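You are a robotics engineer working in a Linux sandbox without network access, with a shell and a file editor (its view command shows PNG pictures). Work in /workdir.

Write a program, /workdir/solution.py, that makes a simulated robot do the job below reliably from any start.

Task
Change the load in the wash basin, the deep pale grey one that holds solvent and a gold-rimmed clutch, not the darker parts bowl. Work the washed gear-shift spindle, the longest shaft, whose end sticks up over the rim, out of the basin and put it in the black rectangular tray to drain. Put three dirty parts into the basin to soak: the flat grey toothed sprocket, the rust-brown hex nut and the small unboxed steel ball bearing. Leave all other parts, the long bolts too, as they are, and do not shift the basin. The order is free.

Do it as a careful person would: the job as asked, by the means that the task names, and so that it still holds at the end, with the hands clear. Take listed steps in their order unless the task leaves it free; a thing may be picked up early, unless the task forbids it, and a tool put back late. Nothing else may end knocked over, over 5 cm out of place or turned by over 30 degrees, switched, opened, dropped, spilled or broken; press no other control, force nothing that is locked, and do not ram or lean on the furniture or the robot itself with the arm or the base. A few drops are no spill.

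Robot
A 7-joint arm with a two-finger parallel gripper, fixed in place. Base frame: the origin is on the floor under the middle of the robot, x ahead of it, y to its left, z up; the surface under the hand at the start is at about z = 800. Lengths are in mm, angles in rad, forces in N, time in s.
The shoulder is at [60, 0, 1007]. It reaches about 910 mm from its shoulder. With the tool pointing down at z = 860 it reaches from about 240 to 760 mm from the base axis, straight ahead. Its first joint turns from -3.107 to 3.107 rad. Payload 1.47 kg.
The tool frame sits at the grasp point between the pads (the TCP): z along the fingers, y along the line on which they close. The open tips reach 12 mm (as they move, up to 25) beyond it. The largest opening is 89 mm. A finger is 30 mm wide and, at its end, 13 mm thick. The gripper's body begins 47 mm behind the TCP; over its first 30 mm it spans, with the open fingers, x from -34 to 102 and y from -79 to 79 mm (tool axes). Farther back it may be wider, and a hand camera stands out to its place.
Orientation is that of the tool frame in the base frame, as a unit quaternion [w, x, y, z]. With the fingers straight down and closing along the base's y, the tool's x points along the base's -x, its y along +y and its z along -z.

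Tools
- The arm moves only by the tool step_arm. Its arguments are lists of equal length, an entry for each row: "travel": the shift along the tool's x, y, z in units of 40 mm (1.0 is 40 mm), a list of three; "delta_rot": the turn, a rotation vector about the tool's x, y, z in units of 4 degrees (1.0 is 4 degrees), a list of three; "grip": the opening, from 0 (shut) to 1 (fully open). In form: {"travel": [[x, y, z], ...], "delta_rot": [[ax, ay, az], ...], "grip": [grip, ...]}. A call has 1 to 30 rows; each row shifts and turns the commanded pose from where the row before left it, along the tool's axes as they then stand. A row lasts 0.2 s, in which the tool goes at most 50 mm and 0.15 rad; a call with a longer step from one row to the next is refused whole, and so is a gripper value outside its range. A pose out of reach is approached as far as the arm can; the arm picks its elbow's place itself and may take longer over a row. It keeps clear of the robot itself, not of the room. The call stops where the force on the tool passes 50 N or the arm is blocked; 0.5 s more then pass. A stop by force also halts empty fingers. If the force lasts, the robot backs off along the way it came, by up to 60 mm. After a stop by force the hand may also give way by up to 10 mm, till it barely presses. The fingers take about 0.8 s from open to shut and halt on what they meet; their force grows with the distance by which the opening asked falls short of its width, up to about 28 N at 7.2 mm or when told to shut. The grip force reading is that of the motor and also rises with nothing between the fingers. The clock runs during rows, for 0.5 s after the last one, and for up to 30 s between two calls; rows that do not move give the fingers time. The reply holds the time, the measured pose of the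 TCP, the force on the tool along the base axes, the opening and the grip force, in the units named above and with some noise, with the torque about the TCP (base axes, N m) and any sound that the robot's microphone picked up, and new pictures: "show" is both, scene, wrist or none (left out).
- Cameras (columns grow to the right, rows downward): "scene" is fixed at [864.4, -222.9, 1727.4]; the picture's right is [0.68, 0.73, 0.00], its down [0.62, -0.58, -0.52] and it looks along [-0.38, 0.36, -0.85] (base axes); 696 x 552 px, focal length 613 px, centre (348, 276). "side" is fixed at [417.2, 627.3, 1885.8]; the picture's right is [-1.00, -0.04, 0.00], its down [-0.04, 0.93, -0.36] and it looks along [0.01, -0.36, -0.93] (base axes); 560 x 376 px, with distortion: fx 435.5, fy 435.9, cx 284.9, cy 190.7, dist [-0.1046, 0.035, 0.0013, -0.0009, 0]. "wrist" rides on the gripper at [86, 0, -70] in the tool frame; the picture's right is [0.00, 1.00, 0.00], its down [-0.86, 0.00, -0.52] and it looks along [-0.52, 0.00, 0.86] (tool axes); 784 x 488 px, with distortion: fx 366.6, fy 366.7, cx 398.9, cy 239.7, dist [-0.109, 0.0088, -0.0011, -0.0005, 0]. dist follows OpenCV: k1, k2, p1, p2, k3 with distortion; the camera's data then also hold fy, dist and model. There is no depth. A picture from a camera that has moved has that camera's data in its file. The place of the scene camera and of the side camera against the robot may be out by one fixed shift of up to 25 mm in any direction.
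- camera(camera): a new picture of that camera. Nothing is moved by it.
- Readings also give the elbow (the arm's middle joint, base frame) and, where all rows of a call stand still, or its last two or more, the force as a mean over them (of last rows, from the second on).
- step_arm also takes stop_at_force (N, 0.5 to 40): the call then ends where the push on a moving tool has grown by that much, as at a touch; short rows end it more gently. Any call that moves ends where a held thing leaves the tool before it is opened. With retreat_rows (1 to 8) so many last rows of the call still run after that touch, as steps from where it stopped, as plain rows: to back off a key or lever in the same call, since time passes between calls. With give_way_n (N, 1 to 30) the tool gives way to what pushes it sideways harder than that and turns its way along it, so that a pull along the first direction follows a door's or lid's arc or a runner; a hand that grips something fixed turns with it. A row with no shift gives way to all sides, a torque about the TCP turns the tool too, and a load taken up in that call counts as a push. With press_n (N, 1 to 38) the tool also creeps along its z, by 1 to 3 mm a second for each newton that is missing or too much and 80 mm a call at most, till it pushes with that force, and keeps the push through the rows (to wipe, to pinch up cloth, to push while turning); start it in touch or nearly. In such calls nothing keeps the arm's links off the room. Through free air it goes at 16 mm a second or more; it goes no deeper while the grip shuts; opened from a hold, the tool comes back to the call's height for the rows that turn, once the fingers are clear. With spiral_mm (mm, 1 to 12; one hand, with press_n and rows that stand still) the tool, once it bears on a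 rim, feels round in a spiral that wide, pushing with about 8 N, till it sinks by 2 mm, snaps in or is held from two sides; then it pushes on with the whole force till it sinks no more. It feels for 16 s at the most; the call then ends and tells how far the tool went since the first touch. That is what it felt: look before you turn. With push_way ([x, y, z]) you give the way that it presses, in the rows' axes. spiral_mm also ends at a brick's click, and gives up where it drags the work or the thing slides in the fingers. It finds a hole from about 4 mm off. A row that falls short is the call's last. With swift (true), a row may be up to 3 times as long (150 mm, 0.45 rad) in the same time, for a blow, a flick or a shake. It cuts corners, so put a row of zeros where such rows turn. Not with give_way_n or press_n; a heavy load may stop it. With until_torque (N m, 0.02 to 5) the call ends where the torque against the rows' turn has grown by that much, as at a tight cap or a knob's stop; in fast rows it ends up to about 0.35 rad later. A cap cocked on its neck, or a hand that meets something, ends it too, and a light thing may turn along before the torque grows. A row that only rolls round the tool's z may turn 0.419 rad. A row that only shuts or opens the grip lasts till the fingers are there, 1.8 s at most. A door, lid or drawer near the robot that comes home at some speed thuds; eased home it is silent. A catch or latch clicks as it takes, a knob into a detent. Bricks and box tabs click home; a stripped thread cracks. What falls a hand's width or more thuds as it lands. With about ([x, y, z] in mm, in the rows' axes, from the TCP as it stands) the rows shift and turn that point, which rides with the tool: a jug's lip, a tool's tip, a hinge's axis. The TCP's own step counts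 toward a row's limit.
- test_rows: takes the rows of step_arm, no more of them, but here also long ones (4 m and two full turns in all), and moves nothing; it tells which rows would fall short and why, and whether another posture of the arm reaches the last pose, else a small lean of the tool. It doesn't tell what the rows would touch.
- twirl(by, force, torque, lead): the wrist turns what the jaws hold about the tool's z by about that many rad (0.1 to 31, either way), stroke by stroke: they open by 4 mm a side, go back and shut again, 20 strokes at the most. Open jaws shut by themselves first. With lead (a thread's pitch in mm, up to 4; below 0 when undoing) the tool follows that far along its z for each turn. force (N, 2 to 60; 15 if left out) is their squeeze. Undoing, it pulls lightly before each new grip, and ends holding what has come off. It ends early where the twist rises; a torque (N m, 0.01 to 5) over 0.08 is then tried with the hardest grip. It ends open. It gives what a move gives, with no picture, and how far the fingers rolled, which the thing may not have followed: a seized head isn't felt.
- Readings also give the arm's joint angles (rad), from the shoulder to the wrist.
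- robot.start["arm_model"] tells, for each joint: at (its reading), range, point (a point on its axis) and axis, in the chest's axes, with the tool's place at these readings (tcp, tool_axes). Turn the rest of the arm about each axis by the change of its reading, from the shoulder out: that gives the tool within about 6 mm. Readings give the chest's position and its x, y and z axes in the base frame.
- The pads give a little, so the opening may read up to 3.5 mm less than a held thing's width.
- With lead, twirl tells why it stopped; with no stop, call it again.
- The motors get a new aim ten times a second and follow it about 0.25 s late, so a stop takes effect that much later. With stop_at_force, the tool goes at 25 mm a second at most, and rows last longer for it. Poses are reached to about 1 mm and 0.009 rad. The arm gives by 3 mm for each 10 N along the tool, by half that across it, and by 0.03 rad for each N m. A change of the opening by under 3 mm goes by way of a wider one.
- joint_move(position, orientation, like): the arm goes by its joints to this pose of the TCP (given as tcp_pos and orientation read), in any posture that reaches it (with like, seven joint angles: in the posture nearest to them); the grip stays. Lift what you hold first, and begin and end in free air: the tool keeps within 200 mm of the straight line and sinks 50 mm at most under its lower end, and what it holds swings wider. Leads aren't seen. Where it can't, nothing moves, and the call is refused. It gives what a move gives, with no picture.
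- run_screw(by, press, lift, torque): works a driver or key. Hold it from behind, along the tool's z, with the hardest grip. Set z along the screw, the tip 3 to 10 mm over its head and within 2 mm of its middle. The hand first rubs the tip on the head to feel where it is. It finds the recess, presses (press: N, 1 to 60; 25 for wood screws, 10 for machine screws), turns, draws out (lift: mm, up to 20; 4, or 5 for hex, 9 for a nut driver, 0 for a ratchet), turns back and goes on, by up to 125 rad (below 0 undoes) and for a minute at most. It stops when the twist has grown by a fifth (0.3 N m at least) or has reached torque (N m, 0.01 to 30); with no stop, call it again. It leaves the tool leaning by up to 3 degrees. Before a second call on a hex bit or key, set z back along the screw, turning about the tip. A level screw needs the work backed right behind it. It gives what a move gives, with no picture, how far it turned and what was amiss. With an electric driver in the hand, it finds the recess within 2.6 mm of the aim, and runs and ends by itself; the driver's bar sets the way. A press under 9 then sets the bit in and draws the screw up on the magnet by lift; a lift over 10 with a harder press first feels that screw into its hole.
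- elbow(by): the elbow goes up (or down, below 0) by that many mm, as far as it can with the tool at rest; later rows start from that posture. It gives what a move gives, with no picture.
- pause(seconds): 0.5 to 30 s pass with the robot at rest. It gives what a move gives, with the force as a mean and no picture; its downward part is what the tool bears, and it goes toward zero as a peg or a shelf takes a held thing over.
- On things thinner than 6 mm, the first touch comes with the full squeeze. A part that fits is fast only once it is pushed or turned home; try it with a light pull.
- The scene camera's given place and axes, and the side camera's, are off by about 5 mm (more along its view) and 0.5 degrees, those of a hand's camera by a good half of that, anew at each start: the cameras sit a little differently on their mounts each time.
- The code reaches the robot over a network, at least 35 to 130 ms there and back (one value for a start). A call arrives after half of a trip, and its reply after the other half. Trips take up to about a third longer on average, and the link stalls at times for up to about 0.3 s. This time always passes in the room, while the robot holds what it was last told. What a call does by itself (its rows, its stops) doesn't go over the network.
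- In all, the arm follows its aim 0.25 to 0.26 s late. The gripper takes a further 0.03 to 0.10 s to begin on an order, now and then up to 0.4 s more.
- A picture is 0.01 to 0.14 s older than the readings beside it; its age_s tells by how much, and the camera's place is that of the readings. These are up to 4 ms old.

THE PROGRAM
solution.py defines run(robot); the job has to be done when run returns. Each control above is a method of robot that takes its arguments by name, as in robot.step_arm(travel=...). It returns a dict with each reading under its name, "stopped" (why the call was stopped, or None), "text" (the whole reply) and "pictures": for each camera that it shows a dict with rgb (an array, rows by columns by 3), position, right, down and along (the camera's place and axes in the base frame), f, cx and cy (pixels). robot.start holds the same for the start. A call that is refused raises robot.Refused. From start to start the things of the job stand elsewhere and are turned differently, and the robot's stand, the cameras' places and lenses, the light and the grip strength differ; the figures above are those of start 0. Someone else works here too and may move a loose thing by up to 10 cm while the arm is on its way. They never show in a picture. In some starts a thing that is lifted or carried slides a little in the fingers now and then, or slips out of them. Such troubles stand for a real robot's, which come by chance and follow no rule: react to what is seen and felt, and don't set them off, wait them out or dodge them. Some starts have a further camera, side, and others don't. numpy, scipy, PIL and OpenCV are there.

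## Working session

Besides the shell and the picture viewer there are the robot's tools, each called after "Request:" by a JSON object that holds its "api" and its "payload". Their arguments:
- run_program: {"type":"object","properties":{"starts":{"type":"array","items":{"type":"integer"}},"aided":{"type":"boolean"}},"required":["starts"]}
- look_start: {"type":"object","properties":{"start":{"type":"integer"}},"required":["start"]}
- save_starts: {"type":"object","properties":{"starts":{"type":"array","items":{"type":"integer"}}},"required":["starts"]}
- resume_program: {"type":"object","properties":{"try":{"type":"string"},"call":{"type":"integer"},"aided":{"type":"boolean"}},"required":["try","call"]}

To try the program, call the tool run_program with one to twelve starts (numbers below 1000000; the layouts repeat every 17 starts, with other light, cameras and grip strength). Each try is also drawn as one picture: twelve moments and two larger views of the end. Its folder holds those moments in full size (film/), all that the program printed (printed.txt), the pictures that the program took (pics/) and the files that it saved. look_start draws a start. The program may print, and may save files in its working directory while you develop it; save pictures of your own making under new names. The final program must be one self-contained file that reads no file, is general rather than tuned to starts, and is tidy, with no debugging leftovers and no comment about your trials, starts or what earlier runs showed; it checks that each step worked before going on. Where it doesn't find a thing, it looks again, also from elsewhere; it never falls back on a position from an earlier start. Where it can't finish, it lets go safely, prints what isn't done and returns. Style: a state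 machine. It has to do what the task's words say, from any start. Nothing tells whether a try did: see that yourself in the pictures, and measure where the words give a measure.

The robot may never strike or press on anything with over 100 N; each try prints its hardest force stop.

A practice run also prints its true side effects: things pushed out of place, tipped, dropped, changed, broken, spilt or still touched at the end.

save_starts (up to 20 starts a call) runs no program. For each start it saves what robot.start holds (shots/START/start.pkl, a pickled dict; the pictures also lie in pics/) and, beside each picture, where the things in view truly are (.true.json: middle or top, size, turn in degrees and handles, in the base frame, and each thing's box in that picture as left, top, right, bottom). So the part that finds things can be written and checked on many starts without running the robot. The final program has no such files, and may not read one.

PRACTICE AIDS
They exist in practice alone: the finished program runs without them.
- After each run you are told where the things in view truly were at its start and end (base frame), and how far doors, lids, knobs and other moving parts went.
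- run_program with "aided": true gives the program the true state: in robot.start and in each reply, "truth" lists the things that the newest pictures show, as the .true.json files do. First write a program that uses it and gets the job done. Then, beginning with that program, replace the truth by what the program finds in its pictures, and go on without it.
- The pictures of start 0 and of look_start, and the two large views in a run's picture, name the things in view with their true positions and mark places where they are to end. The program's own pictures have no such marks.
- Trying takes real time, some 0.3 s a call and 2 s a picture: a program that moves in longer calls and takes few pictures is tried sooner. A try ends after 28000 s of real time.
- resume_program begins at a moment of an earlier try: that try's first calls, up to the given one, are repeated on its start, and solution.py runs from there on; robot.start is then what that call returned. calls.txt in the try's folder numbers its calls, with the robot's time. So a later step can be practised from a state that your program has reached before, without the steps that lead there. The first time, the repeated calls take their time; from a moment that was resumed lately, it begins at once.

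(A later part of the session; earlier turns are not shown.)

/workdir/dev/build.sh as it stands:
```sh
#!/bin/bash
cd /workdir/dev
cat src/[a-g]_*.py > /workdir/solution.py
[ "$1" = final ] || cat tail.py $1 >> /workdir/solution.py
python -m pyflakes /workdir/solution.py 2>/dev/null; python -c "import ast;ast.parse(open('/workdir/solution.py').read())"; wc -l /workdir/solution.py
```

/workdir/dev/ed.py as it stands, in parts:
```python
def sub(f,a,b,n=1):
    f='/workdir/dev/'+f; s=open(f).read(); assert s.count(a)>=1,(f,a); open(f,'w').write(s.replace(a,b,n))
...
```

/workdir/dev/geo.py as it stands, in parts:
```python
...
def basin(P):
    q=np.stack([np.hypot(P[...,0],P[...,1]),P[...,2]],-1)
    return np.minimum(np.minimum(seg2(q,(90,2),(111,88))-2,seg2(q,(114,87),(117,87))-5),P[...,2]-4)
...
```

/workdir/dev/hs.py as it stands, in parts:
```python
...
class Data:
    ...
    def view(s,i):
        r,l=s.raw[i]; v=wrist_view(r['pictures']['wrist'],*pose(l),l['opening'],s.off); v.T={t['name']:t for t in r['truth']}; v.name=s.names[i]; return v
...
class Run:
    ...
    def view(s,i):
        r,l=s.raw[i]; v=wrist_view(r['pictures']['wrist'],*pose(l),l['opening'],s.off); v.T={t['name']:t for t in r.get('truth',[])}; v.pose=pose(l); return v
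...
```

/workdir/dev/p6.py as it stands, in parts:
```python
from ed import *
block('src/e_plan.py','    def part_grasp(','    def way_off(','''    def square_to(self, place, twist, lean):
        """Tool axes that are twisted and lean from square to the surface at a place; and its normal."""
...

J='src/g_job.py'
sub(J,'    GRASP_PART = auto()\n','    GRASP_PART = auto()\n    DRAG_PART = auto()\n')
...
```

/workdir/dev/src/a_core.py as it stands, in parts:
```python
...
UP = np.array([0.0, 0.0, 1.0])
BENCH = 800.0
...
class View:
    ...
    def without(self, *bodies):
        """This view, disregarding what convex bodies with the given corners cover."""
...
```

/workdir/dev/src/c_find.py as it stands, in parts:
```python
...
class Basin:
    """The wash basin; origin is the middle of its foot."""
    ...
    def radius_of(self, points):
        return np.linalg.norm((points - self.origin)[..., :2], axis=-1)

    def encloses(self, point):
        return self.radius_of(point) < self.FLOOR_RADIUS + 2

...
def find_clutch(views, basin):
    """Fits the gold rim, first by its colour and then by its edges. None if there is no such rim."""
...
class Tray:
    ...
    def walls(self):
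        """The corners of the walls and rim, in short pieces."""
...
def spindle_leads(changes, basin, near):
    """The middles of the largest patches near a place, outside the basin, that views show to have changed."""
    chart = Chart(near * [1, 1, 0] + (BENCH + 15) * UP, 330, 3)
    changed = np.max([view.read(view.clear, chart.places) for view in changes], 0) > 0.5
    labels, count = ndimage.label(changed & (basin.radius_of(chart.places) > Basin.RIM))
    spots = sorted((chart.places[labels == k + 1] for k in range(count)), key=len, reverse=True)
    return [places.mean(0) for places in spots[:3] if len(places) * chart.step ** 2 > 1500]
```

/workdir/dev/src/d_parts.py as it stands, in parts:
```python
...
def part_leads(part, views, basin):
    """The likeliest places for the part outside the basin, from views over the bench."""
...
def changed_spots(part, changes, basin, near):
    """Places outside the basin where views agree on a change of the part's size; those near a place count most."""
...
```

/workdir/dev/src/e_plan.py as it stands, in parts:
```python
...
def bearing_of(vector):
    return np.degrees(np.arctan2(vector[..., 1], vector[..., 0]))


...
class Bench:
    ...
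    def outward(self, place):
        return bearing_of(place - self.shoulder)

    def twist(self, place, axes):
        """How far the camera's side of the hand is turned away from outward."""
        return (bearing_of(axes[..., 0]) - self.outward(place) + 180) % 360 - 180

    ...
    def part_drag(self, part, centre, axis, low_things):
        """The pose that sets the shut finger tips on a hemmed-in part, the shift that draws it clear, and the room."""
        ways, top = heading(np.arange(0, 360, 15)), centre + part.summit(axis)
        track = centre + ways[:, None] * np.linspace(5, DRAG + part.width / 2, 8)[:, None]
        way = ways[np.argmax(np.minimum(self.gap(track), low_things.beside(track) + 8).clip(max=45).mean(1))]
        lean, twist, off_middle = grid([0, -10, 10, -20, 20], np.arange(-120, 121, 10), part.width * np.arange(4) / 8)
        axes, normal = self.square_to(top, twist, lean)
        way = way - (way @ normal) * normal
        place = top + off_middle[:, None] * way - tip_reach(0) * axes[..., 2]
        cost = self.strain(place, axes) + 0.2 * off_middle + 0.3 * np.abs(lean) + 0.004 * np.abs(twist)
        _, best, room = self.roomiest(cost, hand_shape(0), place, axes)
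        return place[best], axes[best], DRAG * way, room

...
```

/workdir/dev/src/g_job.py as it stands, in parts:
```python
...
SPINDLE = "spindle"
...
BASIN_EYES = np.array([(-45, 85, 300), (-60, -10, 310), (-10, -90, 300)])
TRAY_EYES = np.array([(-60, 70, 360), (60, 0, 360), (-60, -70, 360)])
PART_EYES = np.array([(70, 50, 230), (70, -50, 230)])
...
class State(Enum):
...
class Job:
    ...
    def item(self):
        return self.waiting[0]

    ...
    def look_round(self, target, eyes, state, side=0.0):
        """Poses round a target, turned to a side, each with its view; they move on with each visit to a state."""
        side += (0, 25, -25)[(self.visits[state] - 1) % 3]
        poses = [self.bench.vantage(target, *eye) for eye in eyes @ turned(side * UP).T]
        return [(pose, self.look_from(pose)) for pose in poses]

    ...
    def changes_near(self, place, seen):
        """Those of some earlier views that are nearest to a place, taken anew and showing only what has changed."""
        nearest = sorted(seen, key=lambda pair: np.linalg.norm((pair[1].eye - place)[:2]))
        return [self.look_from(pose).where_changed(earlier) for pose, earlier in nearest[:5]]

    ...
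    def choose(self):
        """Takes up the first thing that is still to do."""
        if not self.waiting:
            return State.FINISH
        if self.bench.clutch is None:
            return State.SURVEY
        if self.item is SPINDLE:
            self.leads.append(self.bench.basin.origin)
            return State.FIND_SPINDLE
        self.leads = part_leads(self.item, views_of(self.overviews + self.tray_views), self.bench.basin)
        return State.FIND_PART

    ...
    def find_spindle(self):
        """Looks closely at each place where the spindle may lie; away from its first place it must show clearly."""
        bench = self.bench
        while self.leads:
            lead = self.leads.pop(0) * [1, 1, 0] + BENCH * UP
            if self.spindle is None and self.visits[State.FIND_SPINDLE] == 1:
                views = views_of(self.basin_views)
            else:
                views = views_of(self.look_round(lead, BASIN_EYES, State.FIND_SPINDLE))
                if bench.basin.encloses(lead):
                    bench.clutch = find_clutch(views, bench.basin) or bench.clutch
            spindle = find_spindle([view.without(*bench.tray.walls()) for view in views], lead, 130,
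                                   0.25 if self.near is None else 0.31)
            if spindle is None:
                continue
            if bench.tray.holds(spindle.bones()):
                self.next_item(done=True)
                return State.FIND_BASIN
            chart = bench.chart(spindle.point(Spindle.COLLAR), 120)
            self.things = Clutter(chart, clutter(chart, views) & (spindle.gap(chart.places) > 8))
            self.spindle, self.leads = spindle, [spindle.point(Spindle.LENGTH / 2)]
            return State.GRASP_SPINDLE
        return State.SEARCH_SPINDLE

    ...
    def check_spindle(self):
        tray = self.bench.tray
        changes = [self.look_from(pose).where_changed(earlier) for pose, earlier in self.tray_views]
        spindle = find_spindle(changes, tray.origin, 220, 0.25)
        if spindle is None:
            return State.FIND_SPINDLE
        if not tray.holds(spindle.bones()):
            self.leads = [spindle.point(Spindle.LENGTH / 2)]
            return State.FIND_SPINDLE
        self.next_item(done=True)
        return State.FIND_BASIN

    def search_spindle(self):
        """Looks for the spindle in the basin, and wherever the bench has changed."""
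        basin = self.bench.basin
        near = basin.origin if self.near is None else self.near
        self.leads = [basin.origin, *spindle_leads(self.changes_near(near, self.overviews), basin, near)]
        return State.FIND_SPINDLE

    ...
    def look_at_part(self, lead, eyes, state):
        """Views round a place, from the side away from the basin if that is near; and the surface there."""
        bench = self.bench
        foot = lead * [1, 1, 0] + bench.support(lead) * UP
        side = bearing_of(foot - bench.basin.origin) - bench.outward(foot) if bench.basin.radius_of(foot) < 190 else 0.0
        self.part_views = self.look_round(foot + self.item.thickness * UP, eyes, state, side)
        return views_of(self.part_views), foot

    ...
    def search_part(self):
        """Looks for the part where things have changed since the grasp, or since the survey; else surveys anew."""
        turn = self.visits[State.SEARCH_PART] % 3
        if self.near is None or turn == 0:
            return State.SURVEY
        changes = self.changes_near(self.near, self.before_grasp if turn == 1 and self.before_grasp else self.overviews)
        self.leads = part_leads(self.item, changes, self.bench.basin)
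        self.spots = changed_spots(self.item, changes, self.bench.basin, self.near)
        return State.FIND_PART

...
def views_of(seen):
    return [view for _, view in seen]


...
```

```bash
cd /workdir/dev; cat ed.py; cat /tmp/t59.txt | tail -5; cat > e1.py <<'EOF'
from ed import *
g='src/g_job.py'
sub(g,'''TRAY_EYES =''','''SPINDLE_EYES = np.array([(-50, 120, 300), (-130, 0, 290), (-50, -120, 300), (60, 0, 310)])
TRAY_EYES =''')
sub(g,'''            lead = self.leads.pop(0) * [1, 1, 0] + BENCH * UP
            if self.spindle is None and self.visits[State.FIND_SPINDLE] == 1:
                views = views_of(self.basin_views)
            else:
                views = views_of(self.look_round(lead, BASIN_EYES, State.FIND_SPINDLE))
                if bench.basin.encloses(lead):
                    bench.clutch = find_clutch(views, bench.basin) or bench.clutch
            spindle = find_spindle([view.without(*bench.tray.walls()) for view in views], lead, 130,
                                   0.25 if self.near is None else 0.31)
''','''            lead = self.leads.pop(0) * [1, 1, 0] + BENCH * UP
            if self.spindle is None and self.visits[State.FIND_SPINDLE] == 1:
                views = views_of(self.basin_views)
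            elif bench.basin.radius_of(lead) < Basin.RIM:
                views = views_of(self.look_round(lead + 70 * UP, SPINDLE_EYES, State.FIND_SPINDLE))
                bench.clutch = find_clutch(views, bench.basin) or bench.clutch
            else:
                views = views_of(self.look_round(lead, SPINDLE_EYES, State.FIND_SPINDLE, bench.open_side(lead) + 180))
            spindle = find_spindle([view.without(*bench.tray.walls()) for view in views], lead, 130, bench.support,
                                   0.34 if self.near is None else 0.4)
''')
sub(g,'find_spindle(changes, tray.origin, 220, 0.25)','find_spindle(changes, tray.origin, 220, self.bench.support, 0.34)')
EOF
grep -n "def short_of" src/*.py; cat t60.py | head -60
```

```text
def sub(f,a,b,n=1):
    f='/workdir/dev/'+f; s=open(f).read(); assert s.count(a)>=1,(f,a); open(f,'w').write(s.replace(a,b,n))
def block(f,a,b,new):
    f='/workdir/dev/'+f; s=open(f).read(); i=s.index(a); j=s.index(b,i+1) if b else len(s); open(f,'w').write(s[:i]+new+s[j:])
src/a_core.py:32:def short_of(limit, value):
from hs import *
cases=pickle.load(open('spin_cases.pkl','rb'))
def variants(t):
    H=(t['foot_top_z'][1]-t['foot_top_z'][0])/2; cz=np.cos(np.radians(t['tilt']))
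    f=lambda e:115*abs(np.sin(e))+24.5*np.sqrt(max(0,np.cos(e)**2-cz**2))+9*abs(cz)-H
    es=np.linspace(0,1.4,1400); e0=es[np.argmin([abs(f(x)) for x in es])]
    for e in (e0,-e0):
      for sg in (1,-1):
        y=np.radians(t['yaw']); u=np.array([np.cos(y)*np.cos(e),np.sin(y)*np.cos(e),np.sin(e)]); n=unit(np.cross(UP,u)); up=np.cross(u,n)
        ro=np.arcsin(np.clip(-cz/np.cos(e),-1,1)); d=-sg*up*np.cos(ro)-n*np.sin(ro)
        yield Spindle(np.array(t['centre'])-15.5*d-115*u,np.stack([u,np.cross(d,u),d],1))
ims=[]
for c in cases:
    V=[]
    for v in c['V']: v=copy.copy(v); v.clear=v.clear.astype('f4'); V.append(v)
    best=[]
    for s in variants(c['t']):
        if s.bones()[:,2].min()<797: continue
        sh=np.random.default_rng(0).normal(0,1.5,(200,3))
        best.append((spindle_scores(V,s.origin+sh,np.tile(s.axes[:,0],(200,1)),1.6).max(),s))
    sc,s=max(best,key=lambda b:b[0]); c['true']=(s.origin,s.axes); print(c['run'],c['p'][0],[round(b[0],2) for b in best],s.origin,s.axes[:,0],s.axes[:,2])
    im=draw(V[1],s.bones()); u=V[1].pixels(s.point(125)).astype(int); im=cv2.copyMakeBorder(im,200,200,200,200,0)[u[1]+50:u[1]+350,u[0]+70:u[0]+330]; ims.append(im)
sheet(ims,9)
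pickle.dump(cases,open('spin_cases.pkl','wb'))
```

```bash
cd /workdir/dev; python - <<'EOF'
from ed import *
g='src/g_job.py'; e='src/e_plan.py'
sub(g,'''TRAY_EYES =''','''SPINDLE_EYES = np.array([(50, -120, 300), (130, 0, 290), (50, 120, 300), (-60, 0, 310)])
TRAY_EYES =''')
sub(g,'''            else:
                views = views_of(self.look_round(lead, BASIN_EYES, State.FIND_SPINDLE))
                if bench.basin.encloses(lead):
                    bench.clutch = find_clutch(views, bench.basin) or bench.clutch
            spindle = find_spindle([view.without(*bench.tray.walls()) for view in views], lead, 130,
                                   0.25 if self.near is None else 0.31)
''','''            elif bench.basin.encloses(lead):
                views = views_of(self.look_round(lead + 70 * UP, SPINDLE_EYES, State.FIND_SPINDLE, 180))
                bench.clutch = find_clutch(views, bench.basin) or bench.clutch
            else:
                views = views_of(self.look_round(lead, SPINDLE_EYES, State.FIND_SPINDLE, bench.open_side(lead)))
            spindle = find_spindle([view.without(*bench.tray.walls()) for view in views], lead, 130, bench.support,
                                   0.34 if self.near is None else 0.4)
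''')
sub(g,'find_spindle(changes, tray.origin, 220, 0.25)','find_spindle(changes, tray.origin, 220, self.bench.support, 0.34)')
sub(g,'''        side = bearing_of(foot - bench.basin.origin) - bench.outward(foot) if bench.basin.radius_of(foot) < 190 else 0.0
        self.part_views = self.look_round(foot + self.item.thickness * UP, eyes, state, side)
''','''        self.part_views = self.look_round(foot + self.item.thickness * UP, eyes, state, bench.open_side(foot))
''')
sub(e,'''    def twist(self, place, axes):''','''    def open_side(self, place):
        """The turn from outward to the side of a place that the basin doesn't hide."""
        return bearing_of(place - self.basin.origin) - self.outward(place) if self.basin.radius_of(place) < 190 else 0.0

    def in_reach(self, places):
        return [place for place in places if np.linalg.norm(place - self.shoulder) < 900]

    def twist(self, place, axes):''')
sub(g,'''        self.leads = part_leads(self.item, views_of(self.overviews + self.tray_views), self.bench.basin)
''','''        self.leads = bench.in_reach(part_leads(self.item, views_of(self.overviews + self.tray_views), bench.basin))
''')
sub(g,'''        if not self.waiting:
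            return State.FINISH
        if self.bench.clutch is None:
            return State.SURVEY
        if self.item is SPINDLE:
            self.leads.append(self.bench.basin.origin)
''','''        bench = self.bench
        if not self.waiting:
            return State.FINISH
        if bench.clutch is None:
            return State.SURVEY
        if self.item is SPINDLE:
            self.leads.append(bench.basin.origin)
''')
sub(g,'''        self.leads = [basin.origin, *spindle_leads(self.changes_near(near, self.overviews), basin, near)]
''','''        leads = spindle_leads(self.changes_near(near, self.overviews), basin, near)
        self.leads = [basin.origin, *self.bench.in_reach(leads)]
''')
sub(g,'''        turn = self.visits[State.SEARCH_PART] % 3
''','''        bench, turn = self.bench, self.visits[State.SEARCH_PART] % 3
''')
sub(g,'''        self.leads = part_leads(self.item, changes, self.bench.basin)
        self.spots = changed_spots(self.item, changes, self.bench.basin, self.near)
''','''        self.leads = bench.in_reach(part_leads(self.item, changes, bench.basin))
        self.spots = bench.in_reach(changed_spots(self.item, changes, bench.basin, self.near))
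''')
sub(e,'''np.arange(-120, 121, 10), part.width * np.arange(4) / 8)''','''np.arange(-120, 121, 10),
                                       np.linspace(0, part.width / 2 + 8, 7))''')
EOF
sleep 60; cat /tmp/t59.txt | tail -4; ps aux | grep t59 | head -3; ./build.sh; cat sumy.py; cat lg.sh; ls /workdir/runs | tail -12
```

```text
agent    13509  0.0  0.1   5260  4160 ?        S    02:09   0:00 /bin/bash ./two.sh t59.py
1974 /workdir/solution.py
import sys,re,glob,os
# one line for each run: the states passed, with the notable events
for d in sorted(glob.glob(f'/workdir/runs/{sys.argv[1]}_start*'),key=lambda d:int(d.split('start')[1])):
    out=[]; st=''
    for l in open(d+'/log.txt'):
        if re.match('[A-Z_]+ ',l) and not l.startswith('REFUSED'):
            st=l.split()[0]
            if st in('SURVEY','RECOVER','GIVE_UP','SEARCH_PART','SEARCH_SPINDLE','DRAG_PART'): out.append(st)
            elif st=='GRASP_PART': out.append('G:'+l.split()[2][:3])
            elif st=='GRASP_SPINDLE': out.append('G:spin')
            elif st=='FIND_FALLEN_PART': out.append('FALLEN')
            elif st=='FIND_PART': out.append('f')
        elif 'left the tool' in l: out.append('SLIP@'+st[:5]+re.search(r'\[.*?\]',l).group(0).replace(' ',''))
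        elif 'passed its limit' in l: out.append('HARD@'+st)
        elif 'out of reach' in l: out.append('REACH@'+st)
        elif 'Traceback' in l: out.append('CRASH')
        elif 'was ask' in l and st in('LIFT_SPINDLE','RELEASE_PART','GRASP_SPINDLE'): out.append('touch@'+st[:7])
        elif 'soaking_path' in l: out.append('h'+str(round(float(re.search(r'array\(\[(.*?)\]',l).group(1).split(',')[2]))))
        elif st=='RELEASE_PART' and 'mean force' in l:
            f=[float(x) for x in re.search(r'mean force: \[(.*?)\]',l).group(1).split(',')]; m=max(map(abs,f))
            if m>1.2: out.append(f'F{m:.1f}')
        if 'heard' in l: out.append('thud@'+st[:7])
    print(os.path.basename(d),' '.join(out))
#!/bin/bash
# lg.sh run from to : condensed log between two regexes
awk "/$2/{p=1} /$3/{if(p)exit} p" /workdir/runs/$1/log.txt | grep -v "err \[" | grep -v " jm " | grep -v "op 8[89]" | grep -v soaking_path | grep -v way_off | grep -v "shown_by.*True" | sed -e 's/np.float32//; s/array//g; s/  */ /g; s/stopped in row/STOP/; s/the force on the tool changed by as much.*/guard/; s/mean force.*//; s/j3 [-0-9.]*//' | awk '/^ pic/{printf "%s",$0; next} {print}' | cut -c1-${4:-170}
019_start45
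019_start46
020_start39
021_start39
022_start102
022_start103
022_start104
022_start105
022_start106
022_start107
022_start108
022_start109
```

Request:
{"api": "run_program", "payload": {"starts": [47,48,49,50,51,52,53,54]}}

```text
start 47: the program ran to its end; ended at 529 s after 235 calls; force stops 0; side effects: none; picture: runs/023_start47/film.png
truly, at the start (base frame, mm): gear-shift spindle middle [842.0, 155.0, 847.0], turned 50.0 degrees; drain tray middle [492.0, 300.0, 833.0], turned 180.0 degrees; front sprocket middle [451.0, 254.0, 812.0], turned -178.0 degrees; wash basin middle [804.0, 156.0, 846.0], turned 90.0 degrees; rusty nut middle [444.0, 170.0, 814.0], turned -178.0 degrees; worn ball bearing middle [237.0, 86.0, 804.0], turned 113.0 degrees; sprocket cover middle [468.0, 1.0, 825.0], turned 90.0 degrees; clutch cover middle [510.0, -252.0, 842.0], turned 90.0 degrees; worn ball bearing inner race middle [237.0, 86.0, 804.0], turned to 0.0 degrees (shut 0.0, open 360.0); flat screwdriver middle [225.0, -200.0, 815.0], turned 92.0 degrees; kick-start lever middle [647.0, 1.0, 815.0], turned 90.0 degrees; kick-start lever boss middle [634.0, 114.0, 811.0], turned to -0.0 degrees (shut 0.0, open -95.0); long flange bolt middle [502.0, 246.0, 816.0], turned -51.0 degrees
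truly, at the end (base frame, mm): gear-shift spindle middle [522.0, 329.0, 817.0], turned 114.0 degrees; drain tray middle [493.0, 301.0, 833.0], turned 180.0 degrees; front sprocket middle [780.0, 102.0, 809.0], turned -108.0 degrees; wash basin middle [804.0, 156.0, 846.0], turned 90.0 degrees; rusty nut middle [825.0, 129.0, 810.0], turned 42.0 degrees; worn ball bearing middle [855.0, 177.0, 808.0], turned 145.0 degrees; sprocket cover middle [468.0, 1.0, 825.0], turned 90.0 degrees; clutch cover middle [510.0, -252.0, 842.0], turned 90.0 degrees; long flange bolt middle [502.0, 247.0, 818.0], turned -51.0 degrees; kick-start lever boss middle [634.0, 114.0, 811.0], turned to -0.0 degrees (shut 0.0, open -95.0); kick-start lever middle [647.0, 1.0, 815.0], turned 90.0 degrees; flat screwdriver middle [225.0, -200.0, 815.0], turned 92.0 degrees
truly, parts that move: worn ball bearing inner race turns from 0 (shut) to 360 (open) degrees: 0 at the start, 0 to 1.3 on the way, 1.3 at the end; kick-start lever boss turns from 0 (shut) to -95 (open) degrees: -0 at the start, -0 to -0 on the way, -0 at the end; caliper slider slides from 0 (shut) to 150 (open) mm: -0 at the start, -0 to -0 on the way, -0 at the end; bearing box lid turns from 0 (shut) to 150 (open) degrees: -0 at the start, -0 to -0 on the way, -0 at the end; bearing box lid turns from 0 (shut) to 150 (open) degrees: -0 at the start, -0 to -0 on the way, -0 at the end; bearing box lid turns from 0 (shut) to 150 (open) degrees: -0 at the start, -0 to -0 on the way, -0 at the end; degreaser bottle trigger turns from 0 (shut) to 20 (open) degrees: -0 at the start, -0 to -0 on the way, -0 at the end

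start 48: the program ran to its end; ended at 509 s after 229 calls; force stops 0; side effects: none; picture: runs/023_start48/film.png
truly, at the start (base frame, mm): gear-shift spindle middle [842.0, 155.0, 847.0], turned 50.0 degrees; drain tray middle [492.0, 300.0, 833.0], turned 180.0 degrees; front sprocket middle [451.0, 254.0, 812.0], turned -178.0 degrees; wash basin middle [804.0, 156.0, 846.0], turned 90.0 degrees; rusty nut middle [444.0, 170.0, 814.0], turned -178.0 degrees; worn ball bearing middle [234.0, 74.0, 804.0], turned 27.0 degrees; sprocket cover middle [468.0, 1.0, 825.0], turned 90.0 degrees; worn ball bearing inner race middle [234.0, 74.0, 804.0], turned to 0.0 degrees (shut 0.0, open 360.0); long flange bolt middle [502.0, 246.0, 816.0], turned -51.0 degrees; kick-start lever boss middle [634.0, 114.0, 811.0], turned to -0.0 degrees (shut 0.0, open -95.0); clutch cover middle [510.0, -252.0, 842.0], turned 90.0 degrees; kick-start lever middle [647.0, 1.0, 815.0], turned 90.0 degrees; long flange bolt middle [417.0, 334.0, 811.0], turned -110.0 degrees; flat screwdriver middle [225.0, -200.0, 815.0], turned 92.0 degrees
truly, at the end (base frame, mm): gear-shift spindle middle [526.0, 330.0, 817.0], turned 113.0 degrees; drain tray middle [493.0, 301.0, 833.0], turned 180.0 degrees; front sprocket middle [771.0, 109.0, 809.0], turned -73.0 degrees; wash basin middle [804.0, 156.0, 846.0], turned 90.0 degrees; rusty nut middle [728.0, 144.0, 810.0], turned 76.0 degrees; worn ball bearing middle [852.0, 175.0, 808.0], turned 70.0 degrees; sprocket cover middle [468.0, 1.0, 825.0], turned 90.0 degrees; clutch cover middle [510.0, -252.0, 842.0], turned 90.0 degrees; long flange bolt middle [502.0, 247.0, 818.0], turned -51.0 degrees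; kick-start lever boss middle [634.0, 114.0, 811.0], turned to -0.0 degrees (shut 0.0, open -95.0); kick-start lever middle [647.0, 1.0, 815.0], turned 90.0 degrees; flat screwdriver middle [225.0, -200.0, 815.0], turned 92.0 degrees
truly, parts that move: worn ball bearing inner race turns from 0 (shut) to 360 (open) degrees: 0 at the start, 0 to 0 on the way, 0 at the end; kick-start lever boss turns from 0 (shut) to -95 (open) degrees: -0 at the start, -0 to -0 on the way, -0 at the end; caliper slider slides from 0 (shut) to 150 (open) mm: -0 at the start, -0 to -0 on the way, -0 at the end; bearing box lid turns from 0 (shut) to 150 (open) degrees: -0 at the start, -0 to -0 on the way, -0 at the end; degreaser bottle trigger turns from 0 (shut) to 20 (open) degrees: -0 at the start, -0 to -0 on the way, -0 at the end; bearing box lid turns from 0 (shut) to 150 (open) degrees: -0 at the start, -0 to -0 on the way, -0 at the end; bearing box lid turns from 0 (shut) to 150 (open) degrees: -0 at the start, -0 to -0 on the way, -0 at the end

start 49: the program ran to its end; ended at 469 s after 215 calls; force stops 0; side effects: none; picture: runs/023_start49/film.png
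truly, at the start (base frame, mm): gear-shift spindle middle [842.0, 205.0, 847.0], turned 50.0 degrees; drain tray middle [492.0, 350.0, 833.0], turned 180.0 degrees; front sprocket middle [451.0, 304.0, 812.0], turned -178.0 degrees; wash basin middle [804.0, 206.0, 846.0], turned 90.0 degrees; rusty nut middle [444.0, 220.0, 814.0], turned -178.0 degrees; worn ball bearing middle [248.0, 118.0, 804.0], turned -17.0 degrees; rubber mallet middle [260.0, 370.0, 829.0], turned 94.0 degrees; long flange bolt middle [417.0, 384.0, 811.0], turned -110.0 degrees; caliper slider middle [361.0, 571.0, 803.0], slid to -0.0 (shut 0.0, open 150.0); long flange bolt middle [433.0, 461.0, 812.0], turned -92.0 degrees; vernier caliper middle [370.0, 649.0, 803.0], turned 90.0 degrees; worn ball bearing inner race middle [248.0, 118.0, 804.0], turned to 0.0 degrees (shut 0.0, open 360.0)
truly, at the end (base frame, mm): gear-shift spindle middle [527.0, 384.0, 817.0], turned 113.0 degrees; drain tray middle [493.0, 351.0, 833.0], turned 180.0 degrees; front sprocket middle [774.0, 169.0, 809.0], turned -119.0 degrees; wash basin middle [804.0, 206.0, 846.0], turned 90.0 degrees; rusty nut middle [822.0, 177.0, 810.0], turned 42.0 degrees; worn ball bearing middle [857.0, 228.0, 813.0], turned 14.0 degrees; sprocket cover middle [468.0, 51.0, 825.0], turned 90.0 degrees; clutch cover middle [510.0, -202.0, 842.0], turned 90.0 degrees; flat screwdriver middle [225.0, -150.0, 815.0], turned 92.0 degrees; kick-start lever middle [647.0, 51.0, 815.0], turned 90.0 degrees; kick-start lever boss middle [634.0, 164.0, 811.0], turned to -0.0 degrees (shut 0.0, open -95.0); long flange bolt middle [502.0, 297.0, 818.0], turned -51.0 degrees
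truly, parts that move: caliper slider slides from 0 (shut) to 150 (open) mm: -0 at the start, -0 to -0 on the way, -0 at the end; worn ball bearing inner race turns from 0 (shut) to 360 (open) degrees: 0 at the start, 0 to 0 on the way, 0 at the end; kick-start lever boss turns from 0 (shut) to -95 (open) degrees: -0 at the start, -0 to -0 on the way, -0 at the end; degreaser bottle trigger turns from 0 (shut) to 20 (open) degrees: -0 at the start, -0 to -0 on the way, -0 at the end; bearing box lid turns from 0 (shut) to 150 (open) degrees: -0 at the start, -0 to -0 on the way, -0 at the end; bearing box lid turns from 0 (shut) to 150 (open) degrees: -0 at the start, -0 to -0 on the way, -0 at the end; bearing box lid turns from 0 (shut) to 150 (open) degrees: -0 at the start, -0 to -0 on the way, -0 at the end

start 50: the program ran to its end; ended at 407 s after 192 calls; force stops 0; side effects: none; picture: runs/023_start50/film.png
truly, at the start (base frame, mm): gear-shift spindle middle [842.0, 205.0, 847.0], turned 50.0 degrees; drain tray middle [492.0, 350.0, 833.0], turned 180.0 degrees; front sprocket middle [451.0, 304.0, 812.0], turned -178.0 degrees; wash basin middle [804.0, 206.0, 846.0], turned 90.0 degrees; rusty nut middle [444.0, 220.0, 814.0], turned -178.0 degrees; worn ball bearing middle [235.0, 76.0, 804.0], turned -41.0 degrees; rubber mallet middle [260.0, 370.0, 829.0], turned 94.0 degrees
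truly, at the end (base frame, mm): gear-shift spindle middle [524.0, 382.0, 817.0], turned 113.0 degrees; drain tray middle [493.0, 351.0, 833.0], turned 180.0 degrees; front sprocket middle [776.0, 162.0, 809.0], turned -112.0 degrees; wash basin middle [804.0, 206.0, 846.0], turned 90.0 degrees; rusty nut middle [728.0, 193.0, 810.0], turned 108.0 degrees; worn ball bearing middle [853.0, 224.0, 808.0], turned -129.0 degrees; sprocket cover middle [468.0, 51.0, 825.0], turned 90.0 degrees; clutch cover middle [510.0, -202.0, 842.0], turned 90.0 degrees; flat screwdriver middle [225.0, -150.0, 815.0], turned 92.0 degrees; kick-start lever middle [647.0, 51.0, 815.0], turned 90.0 degrees; kick-start lever boss middle [634.0, 164.0, 811.0], turned to -0.0 degrees (shut 0.0, open -95.0); long flange bolt middle [502.0, 297.0, 818.0], turned -51.0 degrees
truly, parts that move: worn ball bearing inner race turns from 0 (shut) to 360 (open) degrees: 0 at the start, 0 to 0 on the way, 0 at the end; kick-start lever boss turns from 0 (shut) to -95 (open) degrees: -0 at the start, -0 to -0 on the way, -0 at the end; degreaser bottle trigger turns from 0 (shut) to 20 (open) degrees: -0 at the start, -0 to -0 on the way, -0 at the end; caliper slider slides from 0 (shut) to 150 (open) mm: -0 at the start, -0 to -0 on the way, -0 at the end; bearing box lid turns from 0 (shut) to 150 (open) degrees: -0 at the start, -0 to -0 on the way, -0 at the end; bearing box lid turns from 0 (shut) to 150 (open) degrees: -0 at the start, -0 to -0 on the way, -0 at the end; bearing box lid turns from 0 (shut) to 150 (open) degrees: -0 at the start, -0 to -0 on the way, -0 at the end

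start 51: the program ran to its end; ended at 411 s after 192 calls; force stops 0; side effects: none; picture: runs/023_start51/film.png
truly, at the start (base frame, mm): gear-shift spindle middle [842.0, 205.0, 847.0], turned 50.0 degrees; drain tray middle [492.0, 350.0, 833.0], turned 180.0 degrees; front sprocket middle [451.0, 303.0, 812.0], turned -178.0 degrees; wash basin middle [804.0, 205.0, 846.0], turned 90.0 degrees; rusty nut middle [445.0, 219.0, 814.0], turned -178.0 degrees; worn ball bearing middle [252.0, 98.0, 804.0], turned -90.0 degrees; long flange bolt middle [502.0, 296.0, 816.0], turned -51.0 degrees; long flange bolt middle [417.0, 384.0, 811.0], turned -110.0 degrees; long flange bolt middle [433.0, 461.0, 812.0], turned -92.0 degrees; sprocket cover middle [468.0, 50.0, 825.0], turned 90.0 degrees; rubber mallet middle [260.0, 370.0, 829.0], turned 94.0 degrees; long flange bolt middle [562.0, 397.0, 820.0], turned -156.0 degrees
truly, at the end (base frame, mm): gear-shift spindle middle [524.0, 381.0, 817.0], turned 115.0 degrees; drain tray middle [493.0, 350.0, 833.0], turned 180.0 degrees; front sprocket middle [772.0, 158.0, 808.0], turned -116.0 degrees; wash basin middle [804.0, 205.0, 846.0], turned 90.0 degrees; rusty nut middle [728.0, 194.0, 810.0], turned 99.0 degrees; worn ball bearing middle [851.0, 223.0, 808.0], turned -146.0 degrees; sprocket cover middle [468.0, 50.0, 825.0], turned 90.0 degrees; clutch cover middle [510.0, -202.0, 842.0], turned 90.0 degrees; flat screwdriver middle [225.0, -150.0, 815.0], turned 92.0 degrees; kick-start lever middle [647.0, 51.0, 815.0], turned 90.0 degrees; kick-start lever boss middle [634.0, 164.0, 811.0], turned to -0.0 degrees (shut 0.0, open -95.0); long flange bolt middle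 [503.0, 297.0, 818.0], turned -51.0 degrees
truly, parts that move: worn ball bearing inner race turns from 0 (shut) to 360 (open) degrees: 0 at the start, -1.3 to 0 on the way, -1.3 at the end; kick-start lever boss turns from 0 (shut) to -95 (open) degrees: -0 at the start, -0 to -0 on the way, -0 at the end; degreaser bottle trigger turns from 0 (shut) to 20 (open) degrees: -0 at the start, -0 to -0 on the way, -0 at the end; caliper slider slides from 0 (shut) to 150 (open) mm: -0 at the start, -0 to -0 on the way, -0 at the end; bearing box lid turns from 0 (shut) to 150 (open) degrees: -0 at the start, -0 to -0 on the way, -0 at the end; bearing box lid turns from 0 (shut) to 150 (open) degrees: -0 at the start, -0 to -0 on the way, -0 at the end; bearing box lid turns from 0 (shut) to 150 (open) degrees: -0 at the start, -0 to -0 on the way, -0 at the end

start 52: the program ran to its end; ended at 415 s after 193 calls; force stops 0; side effects: none; picture: runs/023_start52/film.png
truly, at the start (base frame, mm): gear-shift spindle middle [842.0, 155.0, 847.0], turned 50.0 degrees; drain tray middle [492.0, 300.0, 833.0], turned 180.0 degrees; front sprocket middle [451.0, 253.0, 812.0], turned -178.0 degrees; wash basin middle [804.0, 155.0, 846.0], turned 90.0 degrees; rusty nut middle [445.0, 169.0, 814.0], turned -178.0 degrees; worn ball bearing middle [316.0, 21.0, 804.0], turned -146.0 degrees; rubber mallet middle [260.0, 320.0, 829.0], turned 94.0 degrees; caliper slider middle [361.0, 520.0, 803.0], slid to -0.0 (shut 0.0, open 150.0); long flange bolt middle [417.0, 334.0, 811.0], turned -110.0 degrees; long flange bolt middle [433.0, 411.0, 812.0], turned -92.0 degrees; vernier caliper middle [370.0, 599.0, 803.0], turned 90.0 degrees
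truly, at the end (base frame, mm): gear-shift spindle middle [529.0, 330.0, 817.0], turned 115.0 degrees; drain tray middle [493.0, 300.0, 833.0], turned 180.0 degrees; front sprocket middle [776.0, 117.0, 809.0], turned -92.0 degrees; wash basin middle [804.0, 155.0, 846.0], turned 90.0 degrees; rusty nut middle [728.0, 145.0, 810.0], turned 105.0 degrees; worn ball bearing middle [851.0, 176.0, 808.0], turned -93.0 degrees; sprocket cover middle [468.0, 0.0, 825.0], turned 90.0 degrees; clutch cover middle [510.0, -252.0, 842.0], turned 90.0 degrees; long flange bolt middle [502.0, 247.0, 818.0], turned -51.0 degrees; kick-start lever boss middle [634.0, 114.0, 811.0], turned to -0.0 degrees (shut 0.0, open -95.0); kick-start lever middle [647.0, 1.0, 815.0], turned 90.0 degrees; flat screwdriver middle [225.0, -200.0, 815.0], turned 92.0 degrees
truly, parts that move: caliper slider slides from 0 (shut) to 150 (open) mm: -0 at the start, -0 to -0 on the way, -0 at the end; worn ball bearing inner race turns from 0 (shut) to 360 (open) degrees: 0 at the start, 0 to 0.2 on the way, 0.2 at the end; kick-start lever boss turns from 0 (shut) to -95 (open) degrees: -0 at the start, -0 to -0 on the way, -0 at the end; bearing box lid turns from 0 (shut) to 150 (open) degrees: -0 at the start, -0 to -0 on the way, -0 at the end; bearing box lid turns from 0 (shut) to 150 (open) degrees: -0 at the start, -0 to -0 on the way, -0 at the end; bearing box lid turns from 0 (shut) to 150 (open) degrees: -0 at the start, -0 to -0 on the way, -0 at the end; degreaser bottle trigger turns from 0 (shut) to 20 (open) degrees: -0 at the start, -0 to -0 on the way, -0 at the end

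start 53: the program ran to its end; ended at 409 s after 192 calls; force stops 0; side effects: none; picture: runs/023_start53/film.png
truly, at the start (base frame, mm): gear-shift spindle middle [842.0, 155.0, 847.0], turned 50.0 degrees; drain tray middle [492.0, 300.0, 833.0], turned 180.0 degrees; front sprocket middle [451.0, 254.0, 812.0], turned -178.0 degrees; wash basin middle [804.0, 156.0, 846.0], turned 90.0 degrees; rusty nut middle [444.0, 170.0, 814.0], turned -178.0 degrees; worn ball bearing middle [215.0, 104.0, 804.0], turned -10.0 degrees; long flange bolt middle [502.0, 246.0, 816.0], turned -51.0 degrees; long flange bolt middle [417.0, 334.0, 811.0], turned -110.0 degrees; long flange bolt middle [562.0, 347.0, 820.0], turned -156.0 degrees; sprocket cover middle [468.0, 1.0, 825.0], turned 90.0 degrees; long flange bolt middle [433.0, 411.0, 812.0], turned -92.0 degrees; kick-start lever boss middle [634.0, 114.0, 811.0], turned to -0.0 degrees (shut 0.0, open -95.0); worn ball bearing inner race middle [215.0, 104.0, 804.0], turned to 0.0 degrees (shut 0.0, open 360.0); rubber mallet middle [260.0, 320.0, 829.0], turned 94.0 degrees; clutch bolt middle [755.0, 175.0, 862.0], turned 136.0 degrees; clutch bolt middle [758.0, 205.0, 848.0], turned 136.0 degrees
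truly, at the end (base frame, mm): gear-shift spindle middle [525.0, 333.0, 817.0], turned 113.0 degrees; drain tray middle [493.0, 301.0, 833.0], turned 180.0 degrees; front sprocket middle [773.0, 106.0, 809.0], turned -81.0 degrees; wash basin middle [804.0, 156.0, 846.0], turned 90.0 degrees; rusty nut middle [730.0, 142.0, 810.0], turned 105.0 degrees; worn ball bearing middle [852.0, 182.0, 813.0], turned -13.0 degrees; sprocket cover middle [468.0, 1.0, 825.0], turned 90.0 degrees; clutch cover middle [510.0, -252.0, 842.0], turned 90.0 degrees; long flange bolt middle [502.0, 247.0, 818.0], turned -51.0 degrees; kick-start lever boss middle [634.0, 114.0, 811.0], turned to 0.0 degrees (shut 0.0, open -95.0); kick-start lever middle [647.0, 1.0, 815.0], turned 90.0 degrees; flat screwdriver middle [225.0, -200.0, 815.0], turned 92.0 degrees
truly, parts that move: kick-start lever boss turns from 0 (shut) to -95 (open) degrees: -0 at the start, -0 to -0 on the way, 0 at the end; worn ball bearing inner race turns from 0 (shut) to 360 (open) degrees: 0 at the start, 0 to 0 on the way, 0 at the end; caliper slider slides from 0 (shut) to 150 (open) mm: -0 at the start, -0 to -0 on the way, -0 at the end; bearing box lid turns from 0 (shut) to 150 (open) degrees: -0 at the start, -0 to -0 on the way, -0 at the end; degreaser bottle trigger turns from 0 (shut) to 20 (open) degrees: -0 at the start, -0 to -0 on the way, -0 at the end; bearing box lid turns from 0 (shut) to 150 (open) degrees: -0 at the start, -0 to -0 on the way, -0 at the end; bearing box lid turns from 0 (shut) to 150 (open) degrees: -0 at the start, -0 to -0 on the way, -0 at the end

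start 54: the program ran to its end; ended at 396 s after 192 calls; force stops 0; side effects: none; picture: runs/023_start54/film.png
truly, at the start (base frame, mm): gear-shift spindle middle [842.0, 205.0, 847.0], turned 50.0 degrees; drain tray middle [492.0, 350.0, 833.0], turned 180.0 degrees; front sprocket middle [451.0, 304.0, 812.0], turned -178.0 degrees; wash basin middle [804.0, 206.0, 846.0], turned 90.0 degrees; rusty nut middle [444.0, 220.0, 814.0], turned -178.0 degrees; worn ball bearing middle [221.0, 54.0, 804.0], turned 19.0 degrees; clutch cover middle [510.0, -202.0, 842.0], turned 90.0 degrees; sprocket cover middle [468.0, 51.0, 825.0], turned 90.0 degrees; flat screwdriver middle [225.0, -150.0, 815.0], turned 92.0 degrees; worn ball bearing inner race middle [221.0, 54.0, 804.0], turned to 0.0 degrees (shut 0.0, open 360.0)
truly, at the end (base frame, mm): gear-shift spindle middle [524.0, 382.0, 817.0], turned 112.0 degrees; drain tray middle [493.0, 351.0, 833.0], turned 180.0 degrees; front sprocket middle [780.0, 166.0, 809.0], turned -121.0 degrees; wash basin middle [804.0, 206.0, 846.0], turned 90.0 degrees; rusty nut middle [729.0, 191.0, 810.0], turned 129.0 degrees; worn ball bearing middle [851.0, 227.0, 808.0], turned -4.0 degrees; sprocket cover middle [468.0, 51.0, 825.0], turned 90.0 degrees; clutch cover middle [510.0, -202.0, 842.0], turned 90.0 degrees; flat screwdriver middle [225.0, -150.0, 815.0], turned 92.0 degrees; kick-start lever middle [647.0, 51.0, 815.0], turned 90.0 degrees; kick-start lever boss middle [634.0, 164.0, 811.0], turned to -0.0 degrees (shut 0.0, open -95.0); long flange bolt middle [502.0, 297.0, 818.0], turned -51.0 degrees
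truly, parts that move: worn ball bearing inner race turns from 0 (shut) to 360 (open) degrees: 0 at the start, 0 to 0 on the way, 0 at the end; kick-start lever boss turns from 0 (shut) to -95 (open) degrees: -0 at the start, -0 to -0 on the way, -0 at the end; degreaser bottle trigger turns from 0 (shut) to 20 (open) degrees: -0 at the start, -0 to -0 on the way, -0 at the end; caliper slider slides from 0 (shut) to 150 (open) mm: -0 at the start, -0 to -0 on the way, -0 at the end; bearing box lid turns from 0 (shut) to 150 (open) degrees: -0 at the start, -0 to -0 on the way, -0 at the end; bearing box lid turns from 0 (shut) to 150 (open) degrees: -0 at the start, -0 to -0 on the way, -0 at the end; bearing box lid turns from 0 (shut) to 150 (open) degrees: -0 at the start, -0 to -0 on the way, -0 at the end
```

```bash
cd /workdir/dev; python sumy.py 023; cat /tmp/t59.txt | tail -5; for s in 47 48 49; do cat ../runs/023_start$s/printed.txt; done; cat t23.py; cp /workdir/solution.py old/sol_023.py; mkdir -p old/v6; cp src/* old/v6/
```

```text
023_start47 SURVEY G:spin SLIP@LIFT_[854.3,196.4,959.4] G:spin f G:spr h54 f G:bal h30 f f G:bal h68 f G:hex h24 touch@RELEASE
023_start48 SURVEY G:spin f G:spr h61 f G:bal h83 f SEARCH_PART f G:bal h69 f G:hex h63
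023_start49 SURVEY G:spin f G:spr h58 touch@RELEASE f G:bal h38 f f G:bal h30 f G:hex h30
023_start50 SURVEY G:spin f G:spr h62 f G:bal h84 f G:hex h64
023_start51 SURVEY G:spin f G:spr h58 f G:bal h66 f G:hex h61
023_start52 SURVEY G:spin f G:spr h61 touch@RELEASE f G:bal h60 f G:hex h63
023_start53 SURVEY G:spin f G:spr h57 f G:bal h37 f G:hex h61
023_start54 SURVEY G:spin f G:spr h60 f G:bal h80 f G:hex h68
from hs import *
import re
ims=[]
for run in sys.argv[1:]:
    R=Run(run); v=R.view(len(R.F)-2); b=basin_candidates(R.views(*range(6)))[0].origin+15*UP
    c=Chart(b,110,0.55); im=v.read(v.rgb,c.places)[::-1,:,::-1]; im=255*(im/255)**0.6
    ims.append(im)
sheet(ims,3 if len(ims)<7 else 4)
```

```bash
cd /workdir/dev; python t23.py 023_start47 023_start48 023_start49 023_start50 023_start51 023_start52 023_start53 023_start54; cat /tmp/o0.txt /tmp/o1.txt | tail -22 | cut -c1-150; ./lg.sh 023_start48 "GRASP_PART.*ball" "CARRY" 200 | head -50
```

```text
slip 014_start12 13 [-5.9  1.  -4.3  1.6 -3.5  1.9] along -2.7  arm   5 sc 0.28  tot 0.44
slip 014_start13 28 [-2.4  5.5 -2.7  3.9 -2.9  3.1] along -2.0  arm  95 sc 0.41 BAD tot 0.49
slip 022_start103 24 [-4.  -1.8 -3.4  2.7 -3.1  4.8] along -0.6  arm  11 sc 0.33  tot 0.52
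slip 022_start103 46 [-2.6  0.9 -4.8  2.3 -5.9  2.9] along -0.5  arm   2 sc 0.27 BAD tot 0.36
slip 022_start103 58 [-145.4   58.1 -161.5   29.7 -169.    16.4] along -78.6  arm  31 sc 0.20 BAD tot 0.29
slip 022_start106 16 [-3.5  3.2 -4.1  1.1 -4.3  0.1] along 0.1  arm   9 sc 0.44  tot 0.54
slip 022_start107 17 [-4.4 -6.8 -2.  -4.4 -0.9 -3.2] along -49.2  arm  64 sc 0.28 BAD tot 0.36
slip 014_start12 20 [-27.2  90.4 -13.4  57.9  -7.   42.6] along -14.7 FLIP arm  56 sc 0.23 BAD tot 0.34
slip 014_start13 25 [-4.3  1.6 -2.6  0.3 -1.8 -0.3] along -1.8 FLIP arm 105 sc 0.38 BAD tot 0.45
slip 022_start103 21 [-19.6  77.5 -15.3  39.5 -13.4  21.6] along -3.2  arm 110 sc 0.26 BAD tot 0.36
slip 022_start103 42 [-6.2  8.2 -3.3  4.3 -2.   2.5] along -0.3  arm   8 sc 0.34  tot 0.54
slip 022_start103 50 [ -21.   221.8  -90.   138.5 -122.4   99.3] along 14.5  arm 152 sc 0.21 BAD tot 0.30
slip 022_start106 13 [-3.1  4.5 -4.4  2.6 -5.   1.8] along 1.4  arm  10 sc 0.34  tot 0.44
tray 022_start102 18 [ 3.2  0.8  3.8  0.2  4.  -0.1] along 0.1  arm   0 sc 0.40  tot 0.59
tray 022_start107 30 [-1.5  8.3  0.3  6.2  1.1  5.2] along 1.6  arm  23 sc 0.40 BAD tot 0.58
tray 022_start108 18 [0.2 7.7 1.5 6.  2.  5.2] along 1.1  arm  22 sc 0.44 BAD tot 0.62
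GRASP_PART 274.1 ball bearing
 rim_grasp [0.5] 43.0 [236.74 71.52 827.27] [ 0.08 -0.33 -0.94] [0.98 0.22 0. ] 61.6 7.0
 . 126 step13 289.4 [230.4, 95.9, 928.3] F [-0.9, 0.0, -0.5] op 43.0  
 . 127 step8g5 291.7 [230.8, 94.8, 893.6] F [0.5, 0.3, -0.1] op 43.0  
 pic 35 . 130 step13g3 296.1 [237.0, 74.0, 834.1] F [-0.3, 0.0, 0.3] op 43.0  
 . 131 step9g2.5 298.2 [236.5, 71.1, 827.6] F [-0.2, 0.6, 0.4] op 43.0  STOP 7: guard
 . 132 step1 299.0 [236.6, 71.1, 828.6] F [-0.5, -0.5, 0.6] op 43.0  
 . 133 step1 300.1 [236.6, 71.3, 828.9] F [0.3, 0.7, 1.8] op 21.7  
 . 134 step1 301.3 [236.6, 71.2, 828.9] F [0.0, -0.1, 1.5] op 42.9  
 . 135 step5 303.0 [231.8, 95.0, 892.4] F [0.2, -0.3, 0.1] op 42.9  
FIND_PART 303.0 ball bearing
 pic 36 pic 37 locate_part [11.2] ((0.43823034), ([293.85, 77.04, 805. ])) 
SEARCH_PART 311.2 ball bearing
 pic 38 pic 39 pic 40 pic 41 pic 42 part_leads [7.5] [([293.92, 78.29, 813. ])] 
 changed_spots [0.2] [([300.23, 85.74, 815. ]), ([242.23, 73.74, 815. ])] 
FIND_PART 341.8 ball bearing
 pic 43 pic 44 locate_part [11.4] ((0.7807622), ([294.42, 77.79, 809. ])) 
GRASP_PART 357.6 ball bearing
 rim_grasp [0.5] 43.0 [291.43 80.44 823.56] [ 0. 0. -1.] [-0.66 -0.75 0. ] 20.1 6.0
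 . 163 step13 381.4 [291.9, 80.6, 925.1] F [0.3, -0.5, 0.1] op 42.7  
 . 164 step7g5 383.5 [290.8, 81.4, 894.1] F [-0.3, 0.9, -0.5] op 42.7  
 pic 45 . 167 step13g3 387.8 [291.6, 81.0, 831.4] F [-0.4, 0.2, 0.0] op 42.7  
 . 168 step9g2.5 390.2 [291.9, 80.8, 823.8] F [0.8, -0.2, -0.2] op 42.7  STOP 8: guard
 . 169 step1 391.0 [290.5, 80.1, 823.7] F [0.6, -0.4, 0.6] op 42.7  
 . 170 step1 392.3 [290.8, 80.2, 824.9] F [-0.5, -0.4, 2.9] op 32.2  
 . 171 step1 393.1 [290.8, 80.2, 824.9] F [-0.5, -0.6, 2.6] op 32.2  
```

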